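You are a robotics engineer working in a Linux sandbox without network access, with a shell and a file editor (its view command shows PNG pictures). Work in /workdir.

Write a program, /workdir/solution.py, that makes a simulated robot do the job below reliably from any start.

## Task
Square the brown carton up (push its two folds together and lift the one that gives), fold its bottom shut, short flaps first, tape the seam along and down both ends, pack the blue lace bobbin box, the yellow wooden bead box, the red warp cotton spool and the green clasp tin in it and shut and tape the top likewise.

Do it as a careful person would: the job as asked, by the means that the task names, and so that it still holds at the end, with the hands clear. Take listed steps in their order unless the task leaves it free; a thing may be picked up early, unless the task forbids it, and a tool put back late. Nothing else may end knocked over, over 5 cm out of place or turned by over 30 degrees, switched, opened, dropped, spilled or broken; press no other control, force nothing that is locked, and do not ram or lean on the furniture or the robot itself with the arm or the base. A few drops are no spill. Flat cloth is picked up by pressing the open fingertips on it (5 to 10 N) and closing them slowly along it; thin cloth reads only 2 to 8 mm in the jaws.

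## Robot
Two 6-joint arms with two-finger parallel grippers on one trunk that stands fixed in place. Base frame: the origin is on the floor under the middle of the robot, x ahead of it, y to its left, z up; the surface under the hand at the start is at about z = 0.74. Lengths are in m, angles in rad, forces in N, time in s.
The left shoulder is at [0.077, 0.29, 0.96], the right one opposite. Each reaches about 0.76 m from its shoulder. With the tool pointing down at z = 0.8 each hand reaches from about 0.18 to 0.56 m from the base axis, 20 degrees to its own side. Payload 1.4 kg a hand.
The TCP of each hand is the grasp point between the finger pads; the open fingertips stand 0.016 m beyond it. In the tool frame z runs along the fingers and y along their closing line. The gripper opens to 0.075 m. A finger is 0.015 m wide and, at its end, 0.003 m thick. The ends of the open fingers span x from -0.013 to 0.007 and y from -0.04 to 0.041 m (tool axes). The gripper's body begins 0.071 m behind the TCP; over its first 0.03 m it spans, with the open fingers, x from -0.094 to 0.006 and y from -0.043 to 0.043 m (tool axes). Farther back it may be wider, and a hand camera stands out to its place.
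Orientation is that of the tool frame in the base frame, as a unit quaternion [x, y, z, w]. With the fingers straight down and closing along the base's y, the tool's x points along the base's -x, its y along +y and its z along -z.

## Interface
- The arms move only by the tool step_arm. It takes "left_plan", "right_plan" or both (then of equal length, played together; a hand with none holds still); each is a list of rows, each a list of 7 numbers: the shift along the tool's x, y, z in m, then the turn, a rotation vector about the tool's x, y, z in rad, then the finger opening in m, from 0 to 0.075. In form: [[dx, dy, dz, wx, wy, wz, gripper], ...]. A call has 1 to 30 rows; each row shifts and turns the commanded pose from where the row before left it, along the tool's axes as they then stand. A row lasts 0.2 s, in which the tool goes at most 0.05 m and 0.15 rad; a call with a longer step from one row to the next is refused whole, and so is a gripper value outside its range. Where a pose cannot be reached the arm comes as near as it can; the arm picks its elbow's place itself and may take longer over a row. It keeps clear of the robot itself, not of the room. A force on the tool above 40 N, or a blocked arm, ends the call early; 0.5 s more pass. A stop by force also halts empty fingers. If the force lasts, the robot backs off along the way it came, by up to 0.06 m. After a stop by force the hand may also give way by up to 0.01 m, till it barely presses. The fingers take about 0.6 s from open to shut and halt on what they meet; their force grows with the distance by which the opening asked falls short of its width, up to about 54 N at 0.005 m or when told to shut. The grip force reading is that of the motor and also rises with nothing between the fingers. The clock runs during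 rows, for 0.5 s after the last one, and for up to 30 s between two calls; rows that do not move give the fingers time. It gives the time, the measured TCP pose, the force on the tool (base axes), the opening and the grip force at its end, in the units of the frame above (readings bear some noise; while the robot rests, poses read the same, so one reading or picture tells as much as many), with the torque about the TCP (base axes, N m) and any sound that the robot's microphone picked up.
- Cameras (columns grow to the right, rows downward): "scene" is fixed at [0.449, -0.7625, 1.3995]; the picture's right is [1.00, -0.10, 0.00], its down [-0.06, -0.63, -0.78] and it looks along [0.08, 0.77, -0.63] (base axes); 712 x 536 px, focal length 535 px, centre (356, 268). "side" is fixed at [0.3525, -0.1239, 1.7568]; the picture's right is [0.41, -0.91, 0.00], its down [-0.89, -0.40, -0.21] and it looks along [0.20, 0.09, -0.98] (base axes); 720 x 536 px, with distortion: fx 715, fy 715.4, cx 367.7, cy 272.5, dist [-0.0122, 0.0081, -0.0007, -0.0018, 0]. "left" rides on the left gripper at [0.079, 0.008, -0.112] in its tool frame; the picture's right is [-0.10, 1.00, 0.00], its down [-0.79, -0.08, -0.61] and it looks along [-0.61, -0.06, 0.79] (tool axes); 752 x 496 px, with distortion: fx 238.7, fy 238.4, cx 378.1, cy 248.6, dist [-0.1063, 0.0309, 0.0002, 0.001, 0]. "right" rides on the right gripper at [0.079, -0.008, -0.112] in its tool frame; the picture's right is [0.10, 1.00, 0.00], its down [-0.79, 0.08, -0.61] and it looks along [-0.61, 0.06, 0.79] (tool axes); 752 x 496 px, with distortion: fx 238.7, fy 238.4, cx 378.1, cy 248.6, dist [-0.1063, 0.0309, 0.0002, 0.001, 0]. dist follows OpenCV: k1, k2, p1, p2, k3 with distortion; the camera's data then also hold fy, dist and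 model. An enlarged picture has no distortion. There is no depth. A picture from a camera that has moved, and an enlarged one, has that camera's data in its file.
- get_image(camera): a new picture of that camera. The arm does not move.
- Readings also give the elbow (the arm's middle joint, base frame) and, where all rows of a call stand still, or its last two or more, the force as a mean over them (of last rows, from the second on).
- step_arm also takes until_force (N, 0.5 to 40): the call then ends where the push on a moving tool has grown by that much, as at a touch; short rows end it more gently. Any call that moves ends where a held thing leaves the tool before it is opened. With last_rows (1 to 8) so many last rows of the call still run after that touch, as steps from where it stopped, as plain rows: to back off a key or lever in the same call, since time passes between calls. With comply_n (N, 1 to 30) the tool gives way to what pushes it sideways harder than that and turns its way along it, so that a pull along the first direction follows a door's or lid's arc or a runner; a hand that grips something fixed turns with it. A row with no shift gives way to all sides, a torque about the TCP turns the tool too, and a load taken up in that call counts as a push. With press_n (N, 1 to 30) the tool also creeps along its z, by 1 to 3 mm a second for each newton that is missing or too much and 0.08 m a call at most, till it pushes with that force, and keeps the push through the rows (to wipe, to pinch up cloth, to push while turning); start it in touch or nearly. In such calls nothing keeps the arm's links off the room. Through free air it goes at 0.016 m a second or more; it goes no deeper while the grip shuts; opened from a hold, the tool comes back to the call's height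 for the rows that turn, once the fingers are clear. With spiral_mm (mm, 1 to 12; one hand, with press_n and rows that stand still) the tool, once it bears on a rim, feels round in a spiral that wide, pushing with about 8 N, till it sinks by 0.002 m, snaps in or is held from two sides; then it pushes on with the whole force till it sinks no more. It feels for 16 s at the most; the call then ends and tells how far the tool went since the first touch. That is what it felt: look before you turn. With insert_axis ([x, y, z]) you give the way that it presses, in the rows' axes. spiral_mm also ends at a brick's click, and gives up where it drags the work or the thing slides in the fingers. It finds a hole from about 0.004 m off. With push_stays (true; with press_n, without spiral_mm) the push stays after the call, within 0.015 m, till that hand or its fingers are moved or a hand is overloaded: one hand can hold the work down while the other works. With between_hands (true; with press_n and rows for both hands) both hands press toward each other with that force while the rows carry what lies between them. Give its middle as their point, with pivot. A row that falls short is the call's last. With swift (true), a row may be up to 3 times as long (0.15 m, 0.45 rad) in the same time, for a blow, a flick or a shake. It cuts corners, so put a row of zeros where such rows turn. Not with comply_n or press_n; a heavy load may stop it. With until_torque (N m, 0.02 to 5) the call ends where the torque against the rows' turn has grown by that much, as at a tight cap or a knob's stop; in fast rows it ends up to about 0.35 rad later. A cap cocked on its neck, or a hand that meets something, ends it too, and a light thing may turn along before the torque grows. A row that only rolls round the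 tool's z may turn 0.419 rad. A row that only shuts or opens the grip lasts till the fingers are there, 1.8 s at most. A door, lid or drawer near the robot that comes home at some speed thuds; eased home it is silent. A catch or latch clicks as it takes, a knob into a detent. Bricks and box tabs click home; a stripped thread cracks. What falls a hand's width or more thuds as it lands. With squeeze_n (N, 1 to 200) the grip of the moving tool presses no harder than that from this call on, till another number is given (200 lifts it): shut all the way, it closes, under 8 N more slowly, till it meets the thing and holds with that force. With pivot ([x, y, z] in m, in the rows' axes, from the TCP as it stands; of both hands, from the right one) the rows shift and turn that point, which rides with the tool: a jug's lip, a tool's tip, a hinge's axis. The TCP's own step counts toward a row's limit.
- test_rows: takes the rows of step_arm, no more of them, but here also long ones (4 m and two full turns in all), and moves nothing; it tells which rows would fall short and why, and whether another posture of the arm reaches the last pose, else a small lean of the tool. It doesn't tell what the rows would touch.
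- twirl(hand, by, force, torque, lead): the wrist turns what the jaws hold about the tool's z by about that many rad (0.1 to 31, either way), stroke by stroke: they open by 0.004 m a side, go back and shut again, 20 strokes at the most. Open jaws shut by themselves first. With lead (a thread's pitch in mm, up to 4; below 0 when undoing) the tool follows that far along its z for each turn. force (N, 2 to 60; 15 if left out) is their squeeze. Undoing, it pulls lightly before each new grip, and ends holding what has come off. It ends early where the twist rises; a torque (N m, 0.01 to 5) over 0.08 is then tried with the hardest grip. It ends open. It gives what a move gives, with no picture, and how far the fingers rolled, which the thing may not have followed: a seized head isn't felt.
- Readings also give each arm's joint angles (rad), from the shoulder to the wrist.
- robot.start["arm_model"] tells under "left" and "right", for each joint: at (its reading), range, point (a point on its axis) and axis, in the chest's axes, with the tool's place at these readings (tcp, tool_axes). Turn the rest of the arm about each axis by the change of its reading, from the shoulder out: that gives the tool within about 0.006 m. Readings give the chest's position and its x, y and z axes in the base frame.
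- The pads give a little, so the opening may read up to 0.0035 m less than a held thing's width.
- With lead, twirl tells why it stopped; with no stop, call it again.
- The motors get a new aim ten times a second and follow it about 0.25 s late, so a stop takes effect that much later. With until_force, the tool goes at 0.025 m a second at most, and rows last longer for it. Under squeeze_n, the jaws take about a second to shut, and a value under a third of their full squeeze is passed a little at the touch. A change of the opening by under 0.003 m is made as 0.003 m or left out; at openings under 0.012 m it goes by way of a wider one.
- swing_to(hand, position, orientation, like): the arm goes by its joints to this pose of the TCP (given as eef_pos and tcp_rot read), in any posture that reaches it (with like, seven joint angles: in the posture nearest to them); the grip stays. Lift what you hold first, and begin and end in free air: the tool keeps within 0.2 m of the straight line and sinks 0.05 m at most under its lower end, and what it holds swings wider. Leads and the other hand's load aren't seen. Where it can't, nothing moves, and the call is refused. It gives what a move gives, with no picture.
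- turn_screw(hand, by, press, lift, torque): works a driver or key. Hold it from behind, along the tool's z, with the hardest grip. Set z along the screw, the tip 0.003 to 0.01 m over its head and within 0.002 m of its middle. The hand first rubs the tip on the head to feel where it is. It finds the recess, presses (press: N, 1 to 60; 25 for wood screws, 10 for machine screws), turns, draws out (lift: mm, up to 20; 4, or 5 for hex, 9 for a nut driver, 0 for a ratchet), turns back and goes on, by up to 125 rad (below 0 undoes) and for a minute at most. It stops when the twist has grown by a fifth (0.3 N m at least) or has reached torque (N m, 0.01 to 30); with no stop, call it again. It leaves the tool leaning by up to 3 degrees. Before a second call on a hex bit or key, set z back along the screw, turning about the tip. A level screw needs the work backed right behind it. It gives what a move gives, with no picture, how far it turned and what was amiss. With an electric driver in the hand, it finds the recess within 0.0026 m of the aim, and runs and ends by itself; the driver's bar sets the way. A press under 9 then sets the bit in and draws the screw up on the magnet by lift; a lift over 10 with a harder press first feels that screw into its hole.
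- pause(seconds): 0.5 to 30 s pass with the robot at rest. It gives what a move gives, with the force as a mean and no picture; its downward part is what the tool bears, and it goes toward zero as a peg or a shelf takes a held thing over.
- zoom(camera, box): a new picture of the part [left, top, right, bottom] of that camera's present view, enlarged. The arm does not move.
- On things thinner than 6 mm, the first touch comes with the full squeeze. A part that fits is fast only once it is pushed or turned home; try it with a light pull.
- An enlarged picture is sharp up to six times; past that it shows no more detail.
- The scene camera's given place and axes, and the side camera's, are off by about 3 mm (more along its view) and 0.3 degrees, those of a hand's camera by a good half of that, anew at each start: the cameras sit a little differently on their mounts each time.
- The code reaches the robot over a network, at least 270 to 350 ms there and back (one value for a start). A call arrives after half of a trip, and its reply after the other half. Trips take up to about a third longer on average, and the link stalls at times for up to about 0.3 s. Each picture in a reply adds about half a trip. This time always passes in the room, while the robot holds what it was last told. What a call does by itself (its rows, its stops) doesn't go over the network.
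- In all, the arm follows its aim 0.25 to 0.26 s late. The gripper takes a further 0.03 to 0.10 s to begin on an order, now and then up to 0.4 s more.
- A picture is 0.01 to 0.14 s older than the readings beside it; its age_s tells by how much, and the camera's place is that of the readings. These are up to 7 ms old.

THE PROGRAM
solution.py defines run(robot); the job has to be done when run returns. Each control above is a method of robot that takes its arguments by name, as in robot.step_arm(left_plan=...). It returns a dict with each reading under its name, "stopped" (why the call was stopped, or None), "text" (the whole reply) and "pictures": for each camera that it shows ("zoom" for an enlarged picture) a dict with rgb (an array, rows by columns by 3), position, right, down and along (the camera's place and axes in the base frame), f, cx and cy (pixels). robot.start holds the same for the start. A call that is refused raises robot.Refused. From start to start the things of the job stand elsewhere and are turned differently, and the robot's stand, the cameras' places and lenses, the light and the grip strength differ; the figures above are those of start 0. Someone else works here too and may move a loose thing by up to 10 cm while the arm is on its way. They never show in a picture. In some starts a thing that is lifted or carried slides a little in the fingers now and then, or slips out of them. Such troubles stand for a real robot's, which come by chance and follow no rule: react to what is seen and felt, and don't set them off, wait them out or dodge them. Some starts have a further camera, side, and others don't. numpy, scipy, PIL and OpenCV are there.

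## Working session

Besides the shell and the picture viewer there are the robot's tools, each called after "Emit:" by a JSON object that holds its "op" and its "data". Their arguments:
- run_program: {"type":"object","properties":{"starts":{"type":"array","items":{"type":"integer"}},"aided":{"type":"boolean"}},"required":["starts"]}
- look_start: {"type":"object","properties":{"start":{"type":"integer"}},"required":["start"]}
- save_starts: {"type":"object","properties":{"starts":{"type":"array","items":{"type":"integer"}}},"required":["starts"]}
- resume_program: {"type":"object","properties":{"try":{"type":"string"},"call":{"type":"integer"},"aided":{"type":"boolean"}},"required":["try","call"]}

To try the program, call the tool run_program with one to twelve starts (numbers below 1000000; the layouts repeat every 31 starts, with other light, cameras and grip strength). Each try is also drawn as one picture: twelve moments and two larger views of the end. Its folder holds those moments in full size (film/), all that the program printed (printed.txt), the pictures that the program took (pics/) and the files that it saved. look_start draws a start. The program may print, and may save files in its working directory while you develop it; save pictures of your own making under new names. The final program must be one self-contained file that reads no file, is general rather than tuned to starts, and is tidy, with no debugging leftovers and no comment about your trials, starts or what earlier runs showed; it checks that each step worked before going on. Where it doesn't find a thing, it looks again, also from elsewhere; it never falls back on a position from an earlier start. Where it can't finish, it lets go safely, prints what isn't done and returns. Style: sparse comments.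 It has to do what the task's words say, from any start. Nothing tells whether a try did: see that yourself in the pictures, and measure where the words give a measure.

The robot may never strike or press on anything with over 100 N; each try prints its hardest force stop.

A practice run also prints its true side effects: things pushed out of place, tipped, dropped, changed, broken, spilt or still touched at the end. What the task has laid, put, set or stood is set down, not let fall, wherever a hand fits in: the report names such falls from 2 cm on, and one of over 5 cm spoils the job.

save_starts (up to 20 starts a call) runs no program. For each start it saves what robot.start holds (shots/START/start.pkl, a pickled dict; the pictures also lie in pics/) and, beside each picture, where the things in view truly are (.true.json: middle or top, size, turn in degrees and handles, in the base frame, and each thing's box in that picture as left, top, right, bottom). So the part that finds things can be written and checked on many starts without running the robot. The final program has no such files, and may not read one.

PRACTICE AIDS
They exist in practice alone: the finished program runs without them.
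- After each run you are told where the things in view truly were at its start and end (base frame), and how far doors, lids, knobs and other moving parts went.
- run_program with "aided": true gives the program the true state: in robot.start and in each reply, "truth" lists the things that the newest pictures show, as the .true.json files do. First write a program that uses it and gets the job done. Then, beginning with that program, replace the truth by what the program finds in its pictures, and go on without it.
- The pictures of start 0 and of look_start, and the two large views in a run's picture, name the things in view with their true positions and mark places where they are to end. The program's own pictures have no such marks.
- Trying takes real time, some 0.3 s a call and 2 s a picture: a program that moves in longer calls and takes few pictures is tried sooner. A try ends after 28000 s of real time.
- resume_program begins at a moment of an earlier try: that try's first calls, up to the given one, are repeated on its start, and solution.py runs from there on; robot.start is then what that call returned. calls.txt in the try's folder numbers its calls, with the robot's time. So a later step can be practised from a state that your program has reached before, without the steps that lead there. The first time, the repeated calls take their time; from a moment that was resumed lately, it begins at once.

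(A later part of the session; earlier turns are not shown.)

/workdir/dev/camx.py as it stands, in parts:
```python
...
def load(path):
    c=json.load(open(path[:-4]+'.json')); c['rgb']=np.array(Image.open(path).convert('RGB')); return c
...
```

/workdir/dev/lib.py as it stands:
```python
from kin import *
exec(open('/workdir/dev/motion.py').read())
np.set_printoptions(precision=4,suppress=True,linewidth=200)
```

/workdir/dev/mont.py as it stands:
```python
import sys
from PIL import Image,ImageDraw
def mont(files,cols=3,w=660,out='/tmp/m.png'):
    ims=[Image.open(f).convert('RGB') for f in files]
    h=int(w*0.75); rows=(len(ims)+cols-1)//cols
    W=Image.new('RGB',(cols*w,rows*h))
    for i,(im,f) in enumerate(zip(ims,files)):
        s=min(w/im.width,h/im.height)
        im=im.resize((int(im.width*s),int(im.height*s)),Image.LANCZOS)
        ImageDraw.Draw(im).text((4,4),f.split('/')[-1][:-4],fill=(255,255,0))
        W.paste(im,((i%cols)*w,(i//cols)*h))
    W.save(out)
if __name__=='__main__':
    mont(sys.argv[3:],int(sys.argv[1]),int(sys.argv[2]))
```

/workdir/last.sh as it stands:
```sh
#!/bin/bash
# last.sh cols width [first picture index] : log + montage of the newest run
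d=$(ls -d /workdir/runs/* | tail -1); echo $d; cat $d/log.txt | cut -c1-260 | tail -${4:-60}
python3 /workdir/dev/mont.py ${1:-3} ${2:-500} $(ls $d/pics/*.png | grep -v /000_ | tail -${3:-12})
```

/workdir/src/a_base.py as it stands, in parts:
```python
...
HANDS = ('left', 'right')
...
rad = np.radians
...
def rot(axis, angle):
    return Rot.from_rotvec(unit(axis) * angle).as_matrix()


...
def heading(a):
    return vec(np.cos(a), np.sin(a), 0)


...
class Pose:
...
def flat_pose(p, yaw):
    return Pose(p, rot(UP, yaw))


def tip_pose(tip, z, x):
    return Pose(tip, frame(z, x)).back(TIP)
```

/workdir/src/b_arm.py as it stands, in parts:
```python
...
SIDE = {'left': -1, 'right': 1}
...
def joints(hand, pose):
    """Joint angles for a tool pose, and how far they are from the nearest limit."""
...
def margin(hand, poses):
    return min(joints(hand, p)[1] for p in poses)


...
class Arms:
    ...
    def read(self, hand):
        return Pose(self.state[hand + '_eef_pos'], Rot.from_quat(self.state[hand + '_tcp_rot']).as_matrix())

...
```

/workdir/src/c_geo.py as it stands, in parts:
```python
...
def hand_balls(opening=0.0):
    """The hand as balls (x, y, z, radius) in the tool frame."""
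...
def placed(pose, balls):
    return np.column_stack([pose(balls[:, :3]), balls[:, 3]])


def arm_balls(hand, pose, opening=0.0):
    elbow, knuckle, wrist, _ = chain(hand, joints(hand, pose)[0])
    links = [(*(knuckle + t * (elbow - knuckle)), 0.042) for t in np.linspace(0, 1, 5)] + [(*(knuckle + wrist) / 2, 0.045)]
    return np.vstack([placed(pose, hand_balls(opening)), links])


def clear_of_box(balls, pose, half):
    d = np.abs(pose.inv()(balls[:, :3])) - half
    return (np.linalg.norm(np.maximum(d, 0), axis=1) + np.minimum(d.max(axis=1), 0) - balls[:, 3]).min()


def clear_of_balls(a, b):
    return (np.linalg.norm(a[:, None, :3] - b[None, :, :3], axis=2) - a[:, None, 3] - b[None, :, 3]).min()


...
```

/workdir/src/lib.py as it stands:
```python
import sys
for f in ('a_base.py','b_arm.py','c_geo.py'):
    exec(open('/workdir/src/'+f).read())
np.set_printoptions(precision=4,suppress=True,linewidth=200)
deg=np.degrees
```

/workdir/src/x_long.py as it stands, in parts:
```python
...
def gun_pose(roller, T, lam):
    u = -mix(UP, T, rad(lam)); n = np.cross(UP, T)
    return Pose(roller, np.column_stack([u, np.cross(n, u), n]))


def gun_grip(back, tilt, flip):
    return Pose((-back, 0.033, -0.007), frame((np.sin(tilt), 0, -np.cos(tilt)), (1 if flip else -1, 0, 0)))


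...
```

Emit:
{"op": "resume_program", "data": {"try": "038_start24", "call": 112, "aided": true}}

```text
start 24: the program ran to its end; ended at 248 s after 8 calls; force stops 0; side effects: tape gun is still touched; picture: runs/039_start24/film.png
truly, at the start (base frame, m): brown carton middle [0.395, -0.1, 0.741], turned -90.0 degrees; blue lace bobbin box middle [0.352, 0.221, 0.754], turned -176.0 degrees; brown carton inside top [0.35, -0.1, 0.813], turned -90.0 degrees; yellow wooden bead box middle [0.601, 0.135, 0.758], turned -154.0 degrees; red warp cotton spool middle [0.259, 0.109, 0.761], turned -59.0 degrees; green clasp tin middle [0.489, 0.201, 0.757], turned -168.0 degrees; brown carton left bottom flap middle [0.313, -0.07, 0.747], turned to 0.0 degrees (shut 90.0, open 0.0); brown carton front bottom flap middle [0.31, -0.1, 0.741], turned to 0.0 degrees (shut 90.0, open 0.0); brown carton left wall middle [0.395, -0.07, 0.747], turned to 2.0 degrees (shut 90.0, open 0.0); brown carton back bottom flap middle [0.309, -0.24, 0.75], turned to 0.0 degrees (shut 90.0, open 0.0); brown carton back wall middle [0.395, -0.24, 0.75], turned to 178.0 degrees (shut 90.0, open 0.0); brown carton left top flap middle [0.477, -0.07, 0.747], turned to 0.0 degrees (shut 90.0, open 0.0); brown carton front top flap middle [0.48, -0.1, 0.741], turned to 0.0 degrees (shut 90.0, open 0.0); brown carton back top flap middle [0.48, -0.24, 0.75], turned to 0.0 degrees (shut 90.0, open 0.0); red tape gun middle [0.414, -0.486, 0.769], turned 10.0 degrees; door lever middle [0.089, 0.522, 1.021], turned to -0.0 degrees (shut 0.0, open 40.0)
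truly, at the end (base frame, m): brown carton middle [0.384, -0.193, 0.86], turned -55.0 degrees; blue lace bobbin box middle [0.352, 0.221, 0.754], turned -176.0 degrees; brown carton inside top [0.443, -0.152, 0.905], turned -55.0 degrees; yellow wooden bead box middle [0.601, 0.135, 0.758], turned -154.0 degrees; red warp cotton spool middle [0.259, 0.109, 0.761], turned -59.0 degrees; green clasp tin middle [0.489, 0.201, 0.757], turned -168.0 degrees; red tape gun middle [0.307, 0.033, 1.102], turned -57.0 degrees; brown carton left wall middle [0.387, -0.071, 0.86], turned to 87.4 degrees (shut 90.0, open 0.0); brown carton left top flap middle [0.387, -0.071, 0.778], turned to -0.0 degrees (shut 90.0, open 0.0); brown carton back wall middle [0.505, -0.116, 0.86], turned to 92.6 degrees (shut 90.0, open 0.0); brown carton left bottom flap middle [0.405, -0.101, 0.905], turned to 93.2 degrees (shut 90.0, open 0.0); brown carton back top flap middle [0.505, -0.116, 0.775], turned to 0.7 degrees (shut 90.0, open 0.0); brown carton back bottom flap middle [0.476, -0.136, 0.91], turned to 90.2 degrees (shut 90.0, open 0.0); brown carton front bottom flap middle [0.413, -0.172, 0.91], turned to 90.4 degrees (shut 90.0, open 0.0); brown carton right bottom flap middle [0.483, -0.208, 0.907], turned to 90.6 degrees (shut 90.0, open 0.0); brown carton front top flap middle [0.384, -0.192, 0.775], turned to 0.9 degrees (shut 90.0, open 0.0)
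truly, parts that move: brown carton left bottom flap turns from 90 (shut) to 0 (open) degrees: 0 at the start, 0 to 93.2 on the way, 93.2 at the end; brown carton front bottom flap turns from 90 (shut) to 0 (open) degrees: 0 at the start, 0 to 90.4 on the way, 90.4 at the end; brown carton left wall turns from 90 (shut) to 0 (open) degrees: 2 at the start, 2 to 87.4 on the way, 87.4 at the end; brown carton back bottom flap turns from 90 (shut) to 0 (open) degrees: 0 at the start, 0 to 90.4 on the way, 90.2 at the end; brown carton back wall turns from 90 (shut) to 0 (open) degrees: 178 at the start, 92.6 to 178 on the way, 92.6 at the end; brown carton left top flap turns from 90 (shut) to 0 (open) degrees: 0 at the start, 0 to 0 on the way, -0 at the end; brown carton front top flap turns from 90 (shut) to 0 (open) degrees: 0 at the start, 0 to 1.2 on the way, 0.9 at the end; brown carton back top flap turns from 90 (shut) to 0 (open) degrees: 0 at the start, 0 to 0.8 on the way, 0.7 at the end
```

```bash
cd /workdir; ./last.sh 3 640 5 50
```

```text
/workdir/runs/039_start24
[  3.5021  40.1502  89.8795  36.1148  24.9751 -74.7787]
#113 t239 l [500 141 869] e[-0 1 -1|-0 -0 -0] F[-4 -1 1] o55.9 
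#115 t242 r [283 95 1003] e[-1 3 -5|1 2 1] F[-1 -4 -3] o21.8 
#117 t246 r [295 78 1119] e[-1 3 -8|0 2 0] F[-0 0 -6] o21.8 
   PIC119 bb=90 bt=1 bw=93 fb=90 ft=1 lb=93 lt=-0 lw=87 rb=91 carton[0.384, -0.193, 0.86] -55.0 90 pe gun[0.307, 0.033, 1.102] -57.0 90
   PIC120 bb=90 bt=1 bw=93 fb=90 ft=1 lb=93 lt=-0 lw=87 rb=91 carton[0.384, -0.193, 0.86] -55.0 90 pe gun[0.307, 0.033, 1.102] -57.0 90
```

View /tmp/m.png

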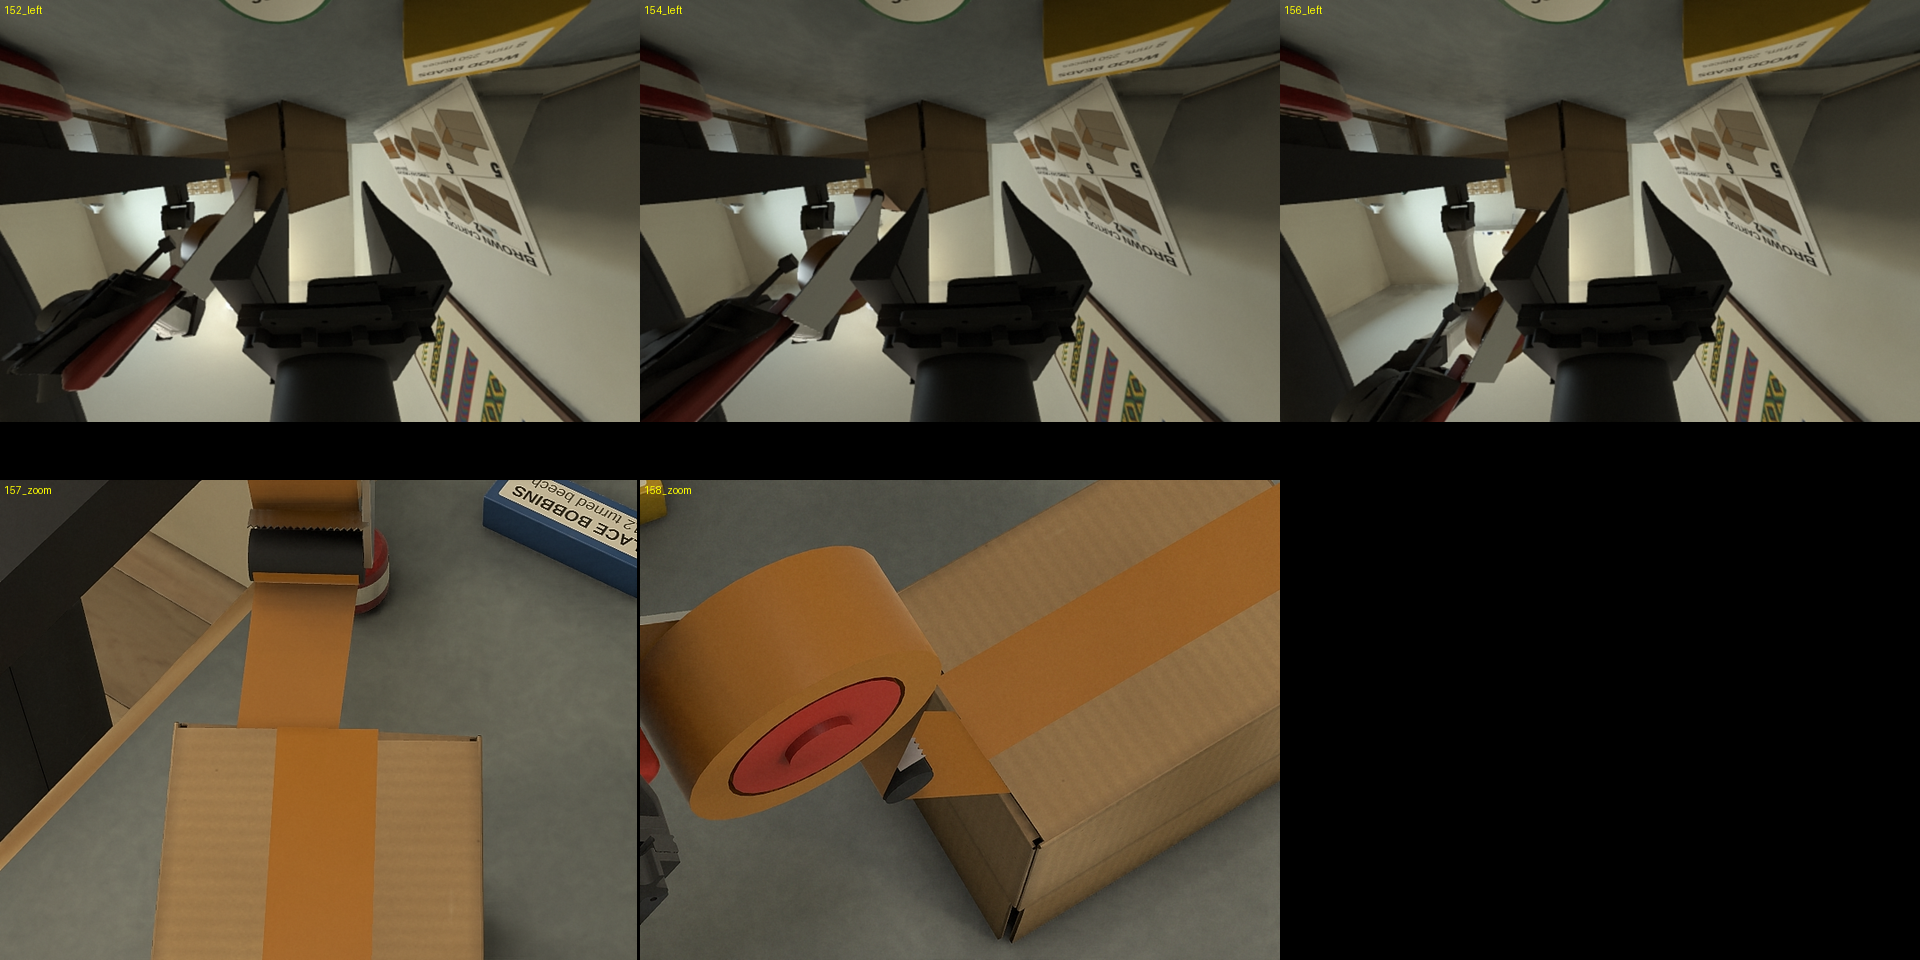

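```bash
cd /workdir; python3 -c "
from PIL import Image, ImageEnhance
ims=[ImageEnhance.Brightness(Image.open(f'runs/039_start24/pics/{n}_left.png').crop((240,100,420,280)).resize((600,600),Image.BICUBIC)).enhance(2.2) for n in (152,154,156)]
m=Image.new('RGB',(1800,600))
for i,x in enumerate(ims): m.paste(x,(600*i,0))
m.save('/tmp/m.png')"
```

```text
(no output)
```

View /tmp/m.png

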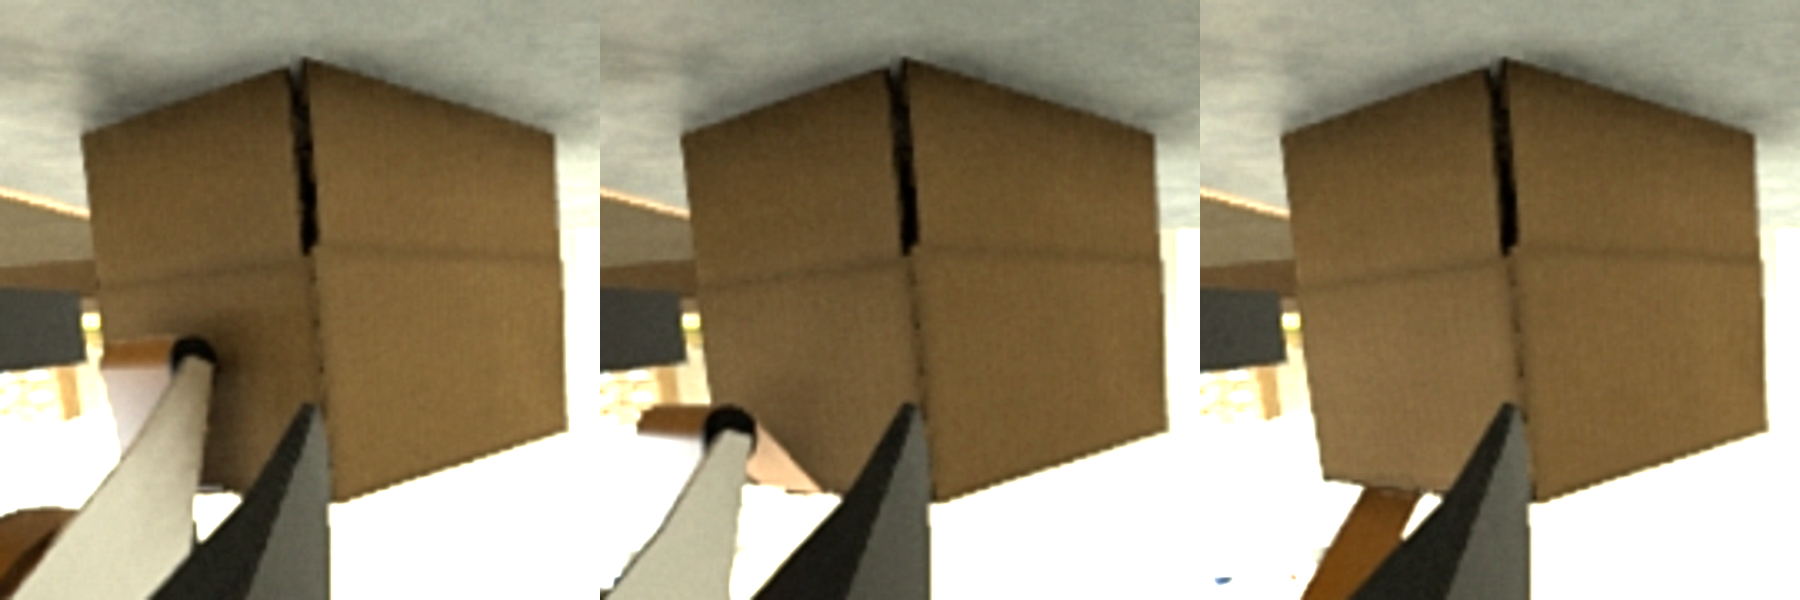

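```bash
cd /workdir; cat dev/camx.py; python3 - <<'E'
import sys,pickle,numpy as np,cv2
ims=[]
for s,c in ((0,'scene'),(17,'scene'),(5,'scene'),(14,'scene')):
    d=pickle.load(open(f'shots/{s}/start.pkl','rb')); k=d['pictures'][c]
    im=np.clip(k['rgb'].astype(float)*1.8,0,255).astype(np.uint8).copy()
    M=np.array([k['right'],k['down'],k['along']])
    def pr(p):
        q=M@(np.array(p)-k['position']); return int(k['cx']+k['f']*q[0]/q[2]),int(k['cy']+k['f']*q[1]/q[2])
    for x,z,col in ((0.12,0.89,(255,0,0)),(0.12,0.85,(0,255,0))):
        cv2.line(im,pr((x,-0.4,z)),pr((x,0.4,z)),col,1)
        cv2.line(im,pr((x,-0.4,z)),pr((-0.1,-0.4,z)),col,1)
        cv2.line(im,pr((x,0.4,z)),pr((-0.1,0.4,z)),col,1)
    ims.append(cv2.resize(im,(800,600)))
cv2.imwrite('/tmp/m.png',np.vstack([np.hstack(ims[:2]),np.hstack(ims[2:])])[:,:,::-1])
E
```

```text
import numpy as np,cv2,json
from PIL import Image
def load(path):
    c=json.load(open(path[:-4]+'.json')); c['rgb']=np.array(Image.open(path).convert('RGB')); return c
def proj(c,P):
    P=np.asarray(P,float)-np.array(c['position']); A=np.array([c['right'],c['down'],c['along']])
    q=P@A.T; x=q[...,0]/q[...,2]; y=q[...,1]/q[...,2]
    if 'dist' in c:
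        k1,k2,p1,p2,k3=c['dist']; r=x*x+y*y; g=1+k1*r+k2*r*r+k3*r**3
        x,y=x*g+2*p1*x*y+p2*(r+2*x*x),y*g+p1*(r+2*y*y)+2*p2*x*y
    return np.stack([c['f']*x+c['cx'],c.get('fy',c['f'])*y+c['cy']],-1)
def rect(c,o,u,v,ur,vr,res,grid=0.01):
    U,V=np.meshgrid(np.arange(ur[0],ur[1],res),np.arange(vr[1],vr[0],-res))
    P=np.array(o)+U[...,None]*np.array(u)+V[...,None]*np.array(v)
    m=proj(c,P).astype(np.float32)
    im=cv2.remap(c['rgb'],m[...,0],m[...,1],cv2.INTER_CUBIC)
    ov=im.copy()
    if grid:
        for k in range(int(np.ceil(ur[0]/grid)),int(ur[1]/grid)+1):
            x=int((k*grid-ur[0])/res); cv2.line(ov,(x,0),(x,im.shape[0]),(0,255,255),1)
            if k%2==0: cv2.putText(im,str(round(k*grid*1000)),(x+1,10),0,0.35,(255,255,0))
        for k in range(int(np.ceil(vr[0]/grid)),int(vr[1]/grid)+1):
            y=int((vr[1]-k*grid)/res); cv2.line(ov,(0,y),(im.shape[1],y),(0,255,255),1)
            if k%2==0: cv2.putText(im,str(round(k*grid*1000)),(0,y),0,0.35,(255,255,0))
        im=cv2.addWeighted(im,0.8,ov,0.2,0)
    return im
```

View /tmp/m.png

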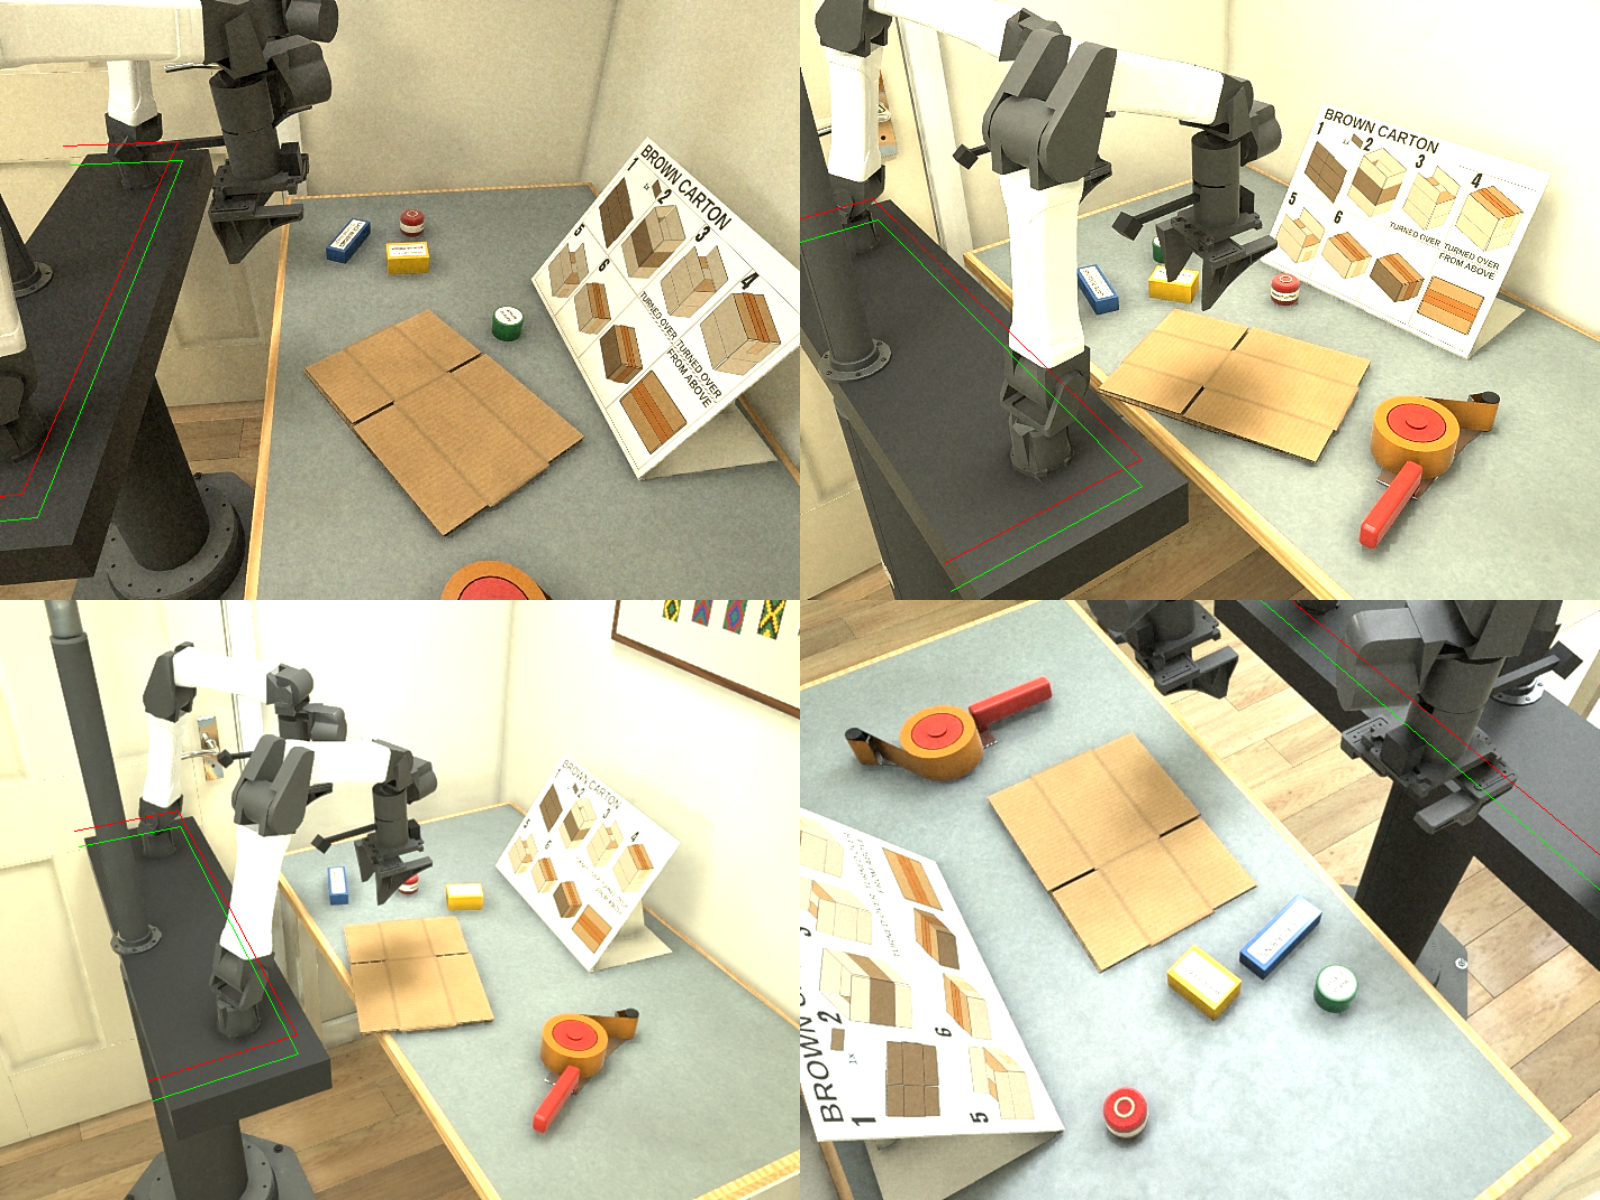

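```bash
cd /workdir; python3 - <<'E'
import pickle,numpy as np
def ray(s,x,y):
    k=pickle.load(open(f'shots/{s}/start.pkl','rb'))['pictures']['scene']; H,W=k['rgb'].shape[:2]
    d=np.array(k['right'])*(x*W/800-k['cx'])/k['f']+np.array(k['down'])*(y*H/600-k['cy'])/k['f']+k['along']
    return np.array(k['position']),d/np.linalg.norm(d)
def tri(*r):
    A=sum(np.eye(3)-np.outer(d,d) for p,d in r); b=sum((np.eye(3)-np.outer(d,d))@p for p,d in r); x=np.linalg.solve(A,b)
    return x.round(3),[np.linalg.norm(np.cross(x-p,d)).round(3) for p,d in r]
print(tri(ray(17,388,483),ray(5,331,460),ray(0,97,548)))
print(tri(ray(0,209,149),ray(5,200,216)))
for z in (0.85,0.87,0.89):
  for a in ((17,388,483),(5,331,460),(0,209,149),(0,97,548),(14,420,8)):
    p,d=ray(*a); print(z,(p+d*(z-p[2])/d[2]).round(3),end=' ')
  print()
E
```

```text
(array([ 0.172, -0.415,  0.827]), [np.float64(0.006), np.float64(0.006), np.float64(0.01)])
(array([0.171, 0.419, 0.86 ]), [np.float64(0.003), np.float64(0.003)])
0.85 [ 0.163 -0.426  0.85 ] 0.85 [ 0.16  -0.432  0.85 ] 0.85 [0.165 0.449 0.85 ] 0.85 [ 0.188 -0.439  0.85 ] 0.85 [ 0.187 -0.383  0.85 ] 
0.87 [ 0.151 -0.442  0.87 ] 0.87 [ 0.154 -0.452  0.87 ] 0.87 [0.175 0.405 0.87 ] 0.87 [ 0.198 -0.451  0.87 ] 0.87 [ 0.203 -0.36   0.87 ] 
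0.89 [ 0.139 -0.458  0.89 ] 0.89 [ 0.147 -0.471  0.89 ] 0.89 [0.185 0.361 0.89 ] 0.89 [ 0.207 -0.463  0.89 ] 0.89 [ 0.22  -0.337  0.89 ] 
```

```bash
cd /workdir/src; cat > /tmp/s5.py <<'E'
import sys; sys.path.insert(0,'/workdir/src')
from lib import *
import itertools
exec(open('/workdir/src/x_long.py').read())
GUN=np.array([(0,0,z,0.015) for z in(-0.015,0.015)]+[(-0.1045+0.03*np.cos(a),0.059+0.03*np.sin(a),0,0.03) for a in np.arange(8)*np.pi/4]+[(u,0.033,0,0.019) for u in np.arange(-0.17,-0.29,-0.027)]+[(-0.04,0.015,-0.02,0.015)])
PLAT=(flat_pose((-0.03,0,0.8),0),(0.2,0.43,0.05))
res=[]
for x,y,yaw in itertools.product((0.42,0.45),(-0.16,-0.12,-0.08),(15,22,30,38)):
 for tilt in (0,15,30):
  best=None
  g=gun_grip(0.19,rad(tilt),True)
  for lam in (58,66,75,85):
    R=[]; mr=9; plat=9
    for rim in (0.91,0.846):
        B=flat_pose((x,y,rim),rad(yaw))
        bb=[]
        for yy,zz,l in((-0.115,-0.06,0),(-0.11,0.015,0),(0.115,-0.055,42)):
            mr=min(mr,joints('right',gun_pose(B((0,yy,zz)),B.R[:,1],l)*g)[1])
        for yy,zz in((0.103,0.015),(0.115,-0.055)):
            G=gun_pose(B((0,yy,zz)),B.R[:,1],lam); P=G*g
            mr=min(mr,joints('right',P)[1]); a=arm_balls('right',P,0.022); plat=min(plat,clear_of_box(a,*PLAT))
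            bb+=[a,placed(G,GUN)]
        R.append((B,np.vstack(bb)))
    if mr<rad(8) or plat<0.02: continue
    for hx,hy,tx,ty in itertools.product((-0.045,0,0.045),(-0.06,-0.03,0,0.03),(-15,0,20,35),(-15,-25,-35)):
        s=1e9
        for B,bb in R:
            P=B*tip_pose((hx,hy,0.004),(np.tan(rad(tx)),np.tan(rad(ty)),-1),(0,1,0))
            ml=joints('left',P)[1]
            if ml<rad(8): s=-1e9;break
            c=clear_of_balls(arm_balls('left',P,0.0),bb)
            s=min(s,c*1000,deg(ml)*2,deg(mr)*2,plat*1000-10)
        if s>0 and (best is None or s>best[0]): best=(round(s),x,y,yaw,'tilt',tilt,'lam',lam,hx,hy,tx,ty,'mr',round(deg(mr)),'ml',round(deg(ml)),'plat',round(plat*1000))
  if best: res.append(best)
for r in sorted(res,reverse=True)[:25]: print(r)
E
time python3 /tmp/s5.py
```

```text
(18, 0.45, -0.08, 38, 'tilt', 15, 'lam', 66, -0.045, 0, 20, -35, 'mr', 30, 'ml', 48, 'plat', 30)
(18, 0.45, -0.08, 15, 'tilt', 0, 'lam', 66, -0.045, -0.03, 0, -35, 'mr', 21, 'ml', 39, 'plat', 28)
(17, 0.45, -0.08, 30, 'tilt', 15, 'lam', 66, -0.045, 0.03, 20, -35, 'mr', 26, 'ml', 73, 'plat', 39)
(17, 0.45, -0.12, 30, 'tilt', 15, 'lam', 66, -0.045, 0.03, 20, -35, 'mr', 27, 'ml', 56, 'plat', 39)
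(17, 0.45, -0.12, 15, 'tilt', 0, 'lam', 66, -0.045, 0, 20, -35, 'mr', 21, 'ml', 54, 'plat', 27)
(16, 0.42, -0.08, 30, 'tilt', 0, 'lam', 58, -0.045, 0.03, 20, -35, 'mr', 16, 'ml', 73, 'plat', 48)
(15, 0.45, -0.08, 30, 'tilt', 0, 'lam', 58, -0.045, 0.03, 20, -35, 'mr', 17, 'ml', 73, 'plat', 48)
(15, 0.42, -0.08, 22, 'tilt', 0, 'lam', 58, -0.045, 0, 20, -35, 'mr', 21, 'ml', 75, 'plat', 48)
(13, 0.45, -0.16, 15, 'tilt', 0, 'lam', 66, -0.045, 0.03, 20, -35, 'mr', 17, 'ml', 51, 'plat', 27)
(13, 0.42, -0.08, 38, 'tilt', 15, 'lam', 58, 0.045, 0.03, -15, -35, 'mr', 30, 'ml', 61, 'plat', 29)
(13, 0.42, -0.08, 38, 'tilt', 0, 'lam', 58, 0.045, 0.03, -15, -35, 'mr', 9, 'ml', 61, 'plat', 36)
(13, 0.42, -0.08, 22, 'tilt', 15, 'lam', 66, -0.045, 0.03, 20, -25, 'mr', 18, 'ml', 61, 'plat', 38)
(12, 0.45, -0.12, 38, 'tilt', 15, 'lam', 66, 0.045, 0.03, -15, -35, 'mr', 24, 'ml', 35, 'plat', 30)
(12, 0.42, -0.08, 38, 'tilt', 30, 'lam', 66, -0.045, 0.03, 20, -35, 'mr', 16, 'ml', 67, 'plat', 23)
(12, 0.42, -0.08, 15, 'tilt', 0, 'lam', 66, -0.045, -0.06, 0, -35, 'mr', 18, 'ml', 36, 'plat', 22)
(12, 0.42, -0.12, 38, 'tilt', 30, 'lam', 66, -0.045, 0.03, 20, -35, 'mr', 17, 'ml', 53, 'plat', 23)
(12, 0.42, -0.16, 38, 'tilt', 30, 'lam', 66, 0.045, 0.03, -15, -35, 'mr', 17, 'ml', 36, 'plat', 23)
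(11, 0.45, -0.08, 22, 'tilt', 0, 'lam', 66, 0, 0.03, 35, -15, 'mr', 22, 'ml', 38, 'plat', 21)
(11, 0.45, -0.12, 30, 'tilt', 0, 'lam', 66, -0.045, 0.03, 20, -35, 'mr', 9, 'ml', 56, 'plat', 21)
(11, 0.45, -0.12, 22, 'tilt', 0, 'lam', 66, -0.045, 0.03, 20, -35, 'mr', 17, 'ml', 64, 'plat', 21)
(11, 0.45, -0.16, 22, 'tilt', 0, 'lam', 66, -0.045, 0.03, 20, -35, 'mr', 10, 'ml', 45, 'plat', 21)
(11, 0.42, -0.08, 30, 'tilt', 15, 'lam', 66, -0.045, -0.03, 0, -35, 'mr', 23, 'ml', 48, 'plat', 21)
(11, 0.42, -0.12, 38, 'tilt', 15, 'lam', 58, 0.045, 0.03, -15, -35, 'mr', 31, 'ml', 49, 'plat', 29)
(11, 0.42, -0.12, 30, 'tilt', 15, 'lam', 66, -0.045, 0, 20, -35, 'mr', 23, 'ml', 47, 'plat', 21)
(11, 0.42, -0.12, 22, 'tilt', 15, 'lam', 66, -0.045, 0.03, 20, -35, 'mr', 19, 'ml', 73, 'plat', 38)
real	0m6.443s
user	0m6.402s
sys	0m0.094s
```

```bash
cd /workdir/src; sed -i 's/(0.42,0.45),(-0.16,-0.12,-0.08),(15,22,30,38)/(0.42,0.46),(-0.2,-0.14,-0.08),(25,35,45,55,65)/; s/(-0.045,0,0.045),(-0.06,-0.03,0,0.03),(-15,0,20,35),(-15,-25,-35)/(-0.05,0,0.05),(-0.06,-0.02,0.02,0.06),(-45,-30,-15,0,20,35),(-20,-35,-50,-62)/; s/for lam in (58,66,75,85)/for lam in (55,65,75)/; s/for tilt in (0,15,30)/for tilt in (10,25)/' /tmp/s5.py; time python3 /tmp/s5.py
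```

```text
(39, 0.46, -0.08, 55, 'tilt', 25, 'lam', 55, 0.05, -0.06, -45, -50, 'mr', 21, 'ml', 32, 'plat', 49)
(35, 0.46, -0.14, 55, 'tilt', 25, 'lam', 55, 0.05, 0.02, -45, -35, 'mr', 17, 'ml', 27, 'plat', 49)
(34, 0.46, -0.14, 45, 'tilt', 25, 'lam', 55, 0.05, 0.02, -45, -50, 'mr', 35, 'ml', 40, 'plat', 52)
(34, 0.46, -0.2, 45, 'tilt', 25, 'lam', 55, 0.05, 0.02, -45, -50, 'mr', 23, 'ml', 25, 'plat', 52)
(33, 0.42, -0.08, 65, 'tilt', 25, 'lam', 55, 0.05, 0.06, -30, -20, 'mr', 20, 'ml', 60, 'plat', 43)
(33, 0.42, -0.08, 55, 'tilt', 25, 'lam', 55, 0.05, 0.06, -30, -20, 'mr', 34, 'ml', 49, 'plat', 43)
(33, 0.42, -0.08, 45, 'tilt', 25, 'lam', 55, 0.05, 0.06, -45, -35, 'mr', 30, 'ml', 39, 'plat', 43)
(33, 0.42, -0.14, 55, 'tilt', 25, 'lam', 55, 0.05, 0.06, -30, -20, 'mr', 21, 'ml', 41, 'plat', 43)
(33, 0.42, -0.14, 45, 'tilt', 25, 'lam', 55, 0.05, 0.06, -45, -35, 'mr', 30, 'ml', 41, 'plat', 43)
(33, 0.42, -0.2, 45, 'tilt', 25, 'lam', 55, 0.05, 0.06, -45, -35, 'mr', 21, 'ml', 29, 'plat', 43)
(31, 0.46, -0.08, 45, 'tilt', 25, 'lam', 55, 0.05, 0.06, -45, -50, 'mr', 35, 'ml', 39, 'plat', 52)
(31, 0.46, -0.08, 45, 'tilt', 10, 'lam', 55, 0.05, 0.06, -45, -50, 'mr', 22, 'ml', 39, 'plat', 57)
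(31, 0.46, -0.14, 45, 'tilt', 10, 'lam', 55, 0.05, 0.02, -45, -50, 'mr', 15, 'ml', 40, 'plat', 57)
(31, 0.42, -0.2, 35, 'tilt', 25, 'lam', 55, 0.05, 0.06, -45, -50, 'mr', 27, 'ml', 41, 'plat', 44)
(29, 0.46, -0.08, 55, 'tilt', 10, 'lam', 55, 0.05, -0.06, -45, -50, 'mr', 14, 'ml', 32, 'plat', 51)
(27, 0.42, -0.2, 35, 'tilt', 10, 'lam', 55, 0.05, 0.06, -45, -50, 'mr', 17, 'ml', 41, 'plat', 37)
(26, 0.46, -0.2, 35, 'tilt', 25, 'lam', 55, 0.05, 0.06, -45, -50, 'mr', 33, 'ml', 21, 'plat', 62)
(26, 0.46, -0.2, 35, 'tilt', 10, 'lam', 55, 0.05, 0.06, -45, -50, 'mr', 16, 'ml', 21, 'plat', 69)
(23, 0.46, -0.08, 35, 'tilt', 10, 'lam', 65, -0.05, 0.02, 20, -35, 'mr', 26, 'ml', 60, 'plat', 37)
(23, 0.42, -0.08, 25, 'tilt', 10, 'lam', 65, -0.05, 0.02, 20, -35, 'mr', 24, 'ml', 73, 'plat', 37)
(22, 0.42, -0.14, 35, 'tilt', 25, 'lam', 55, 0.05, 0.06, -45, -50, 'mr', 25, 'ml', 38, 'plat', 44)
(22, 0.42, -0.14, 35, 'tilt', 10, 'lam', 55, 0.05, 0.06, -45, -50, 'mr', 24, 'ml', 38, 'plat', 37)
(21, 0.46, -0.08, 25, 'tilt', 10, 'lam', 65, -0.05, 0.02, 20, -35, 'mr', 29, 'ml', 71, 'plat', 37)
(19, 0.42, -0.08, 45, 'tilt', 10, 'lam', 55, 0.05, 0.06, -30, -35, 'mr', 23, 'ml', 54, 'plat', 29)
(19, 0.42, -0.14, 45, 'tilt', 10, 'lam', 55, 0.05, 0.06, -30, -35, 'mr', 16, 'ml', 57, 'plat', 29)
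real	0m12.302s
user	0m12.377s
sys	0m0.058s
```

```bash
cd /workdir/src; cat > /tmp/s3.py <<'E'
import sys; sys.path.insert(0,'/workdir/src')
from lib import *
import itertools
def short_flap(hand, angle):
    s = -SIDE[hand]
    return Pose((0, s * 0.1015, -0.003), rot((1, 0, 0), s * angle))
def short_pose(hand, angle, inward, across, roll, offset, gap=0.004, arm=0.05):
    s = -SIDE[hand]
    return tip_pose(short_flap(hand, angle)((offset, s * gap, arm)), (np.tan(across), -s * np.tan(inward), -1), heading(roll))
def long_pose(hand, angle, inward, across, roll, offset, gap=0.004, arm=0.053):
    s = -SIDE[hand]
    F=Pose((s*0.0715,0,0), rot((0,1,0), -s*angle))
    return tip_pose(F((s*gap, offset, arm)), (-s*np.tan(inward), np.tan(across), -1), heading(roll))
balls=hand_balls()
N=(0.425,-0.145,42)
Bs=[flat_pose((N[0]+x,N[1]+y,z),rad(N[2]+a)) for x,y,a in((0,0,0),(0.012,-0.012,-5),(0.012,0.012,5)) for z in (0.91,0.846)]
for ang,arm in ((152,0.046),(0,0.05),(90,0.05)):
  for h in HANDS:
    L=[]
    for i,a,r,o in itertools.product((-5,0,5,10,15,20,25),(-10,0,10,15,20,25,30,40),(165,180,195),(-0.03,-0.015,0,0.015)):
        p=short_pose(h,rad(ang),rad(i),rad(a),rad(r),o,arm=arm)
        b=placed(p,balls)
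        c=min(clear_of_box(b, flat_pose((x, 0, -0.015), 0), (0.0015, 0.1, 0.085)) for x in (-0.0715, 0.0715))
        if c<0.006: continue
        f=clear_of_box(b[balls[:, 2] < (-0.02 if ang else 0)], short_flap(h, rad(ang)) * flat_pose((0, 0, 0.035), 0), (0.067, 0.0015, 0.035))
        mid=(-SIDE[h] * b[:, 1] - b[:, 3]).min()
        m=margin(h,[B*p for B in Bs]+([B*short_pose(h,0,rad(i),rad(a),rad(r),o,gap=0.03) for B in Bs] if ang==0 else []))
        L.append((round(min(deg(m)*0.8,c*1000,f*2500+(0 if ang else 10),mid*1000+8)),round(deg(m)),round(c*1000),round(f*1000),round(mid*1000),i,a,r,o))
    print(h,ang,sorted(L,reverse=True)[:4])
for h in HANDS:
    L=[]; s=-SIDE[h]
    for i,a,r in itertools.product((20,30,40,50),(-55,-45,-35,-20,0,20),range(0,360,30)):
        o=(rad(i),rad(a),rad(r),0.02)
        m=margin(h,[B*long_pose(h,rad(t),*o,g,arm) for B in Bs for t,g,arm in((0,0.03,0.053),(0,0.03,0),(95,0,0.053))])
        b=placed(long_pose(h,0,*o,0.004,-0.004),balls)
        c=clear_of_box(b[balls[:,2]<-0.02],Pose((s*0.0715,0,0.035),np.eye(3)),(0.0015,0.1,0.035))
        L.append((round(min(deg(m),c*2000)),round(deg(m)),round(c*1000),i,a,r))
    print(h,sorted(L,reverse=True)[:8])
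E
python3 /tmp/s3.py
```

```text
left 152 [(8, 20, 8, 3, 50, 10, 10, 180, -0.015), (8, 18, 16, 3, 50, 10, 10, 180, -0.03), (8, 15, 10, 3, 33, 10, 15, 165, -0.015), (7, 18, 10, 3, 50, 10, 15, 180, -0.015)]
right 152 [(15, 35, 15, 13, 15, -5, 10, 180, -0.03), (15, 31, 15, 10, 31, 0, 10, 180, -0.03), (15, 26, 15, 7, 41, 5, 10, 180, -0.03), (12, 47, 12, 12, 15, -5, 20, 180, -0.015)]
left 0 [(19, 28, 35, 4, 103, 25, 0, 180, 0.015), (19, 26, 46, 4, 103, 25, 0, 180, 0), (19, 24, 48, 4, 103, 25, 0, 180, -0.015), (19, 24, 42, 3, 103, 25, 10, 180, 0.015)]
right 0 [(12, 23, 34, 1, 81, 20, 40, 195, 0), (12, 23, 24, 1, 81, 20, 40, 195, -0.015), (12, 23, 12, 1, 81, 20, 40, 195, -0.03), (12, 21, 46, 1, 81, 20, 40, 195, 0.015)]
left 90 [(25, 31, 28, 30, 41, 25, 15, 165, -0.015), (24, 30, 26, 28, 43, 25, 25, 165, 0), (23, 31, 23, 29, 42, 25, 20, 165, 0), (21, 31, 21, 31, 40, 25, 10, 165, -0.015)]
right 90 [(25, 33, 25, 32, 24, 10, 25, 180, 0), (24, 44, 24, 31, 16, 5, 30, 180, 0.015), (24, 40, 24, 30, 24, 10, 30, 180, 0.015), (24, 38, 27, 33, 16, 5, 25, 180, 0)]
left [(27, 27, 13, 40, -55, 180), (22, 22, 12, 40, -55, 150), (20, 20, 11, 40, -55, 120), (18, 19, 9, 40, -55, 90), (17, 33, 8, 30, -55, 180), (14, 34, 7, 30, -55, 150), (13, 13, 11, 30, -45, 180), (12, 24, 6, 20, -45, 180)]
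right [(30, 30, 17, 40, 20, 60), (27, 34, 13, 40, 20, 90), (26, 26, 16, 50, 20, 120), (25, 27, 13, 50, 20, 150), (25, 25, 19, 50, 20, 90), (25, 25, 12, 50, 20, 180), (24, 31, 12, 30, 0, 90), (24, 25, 12, 40, 0, 120)]
```

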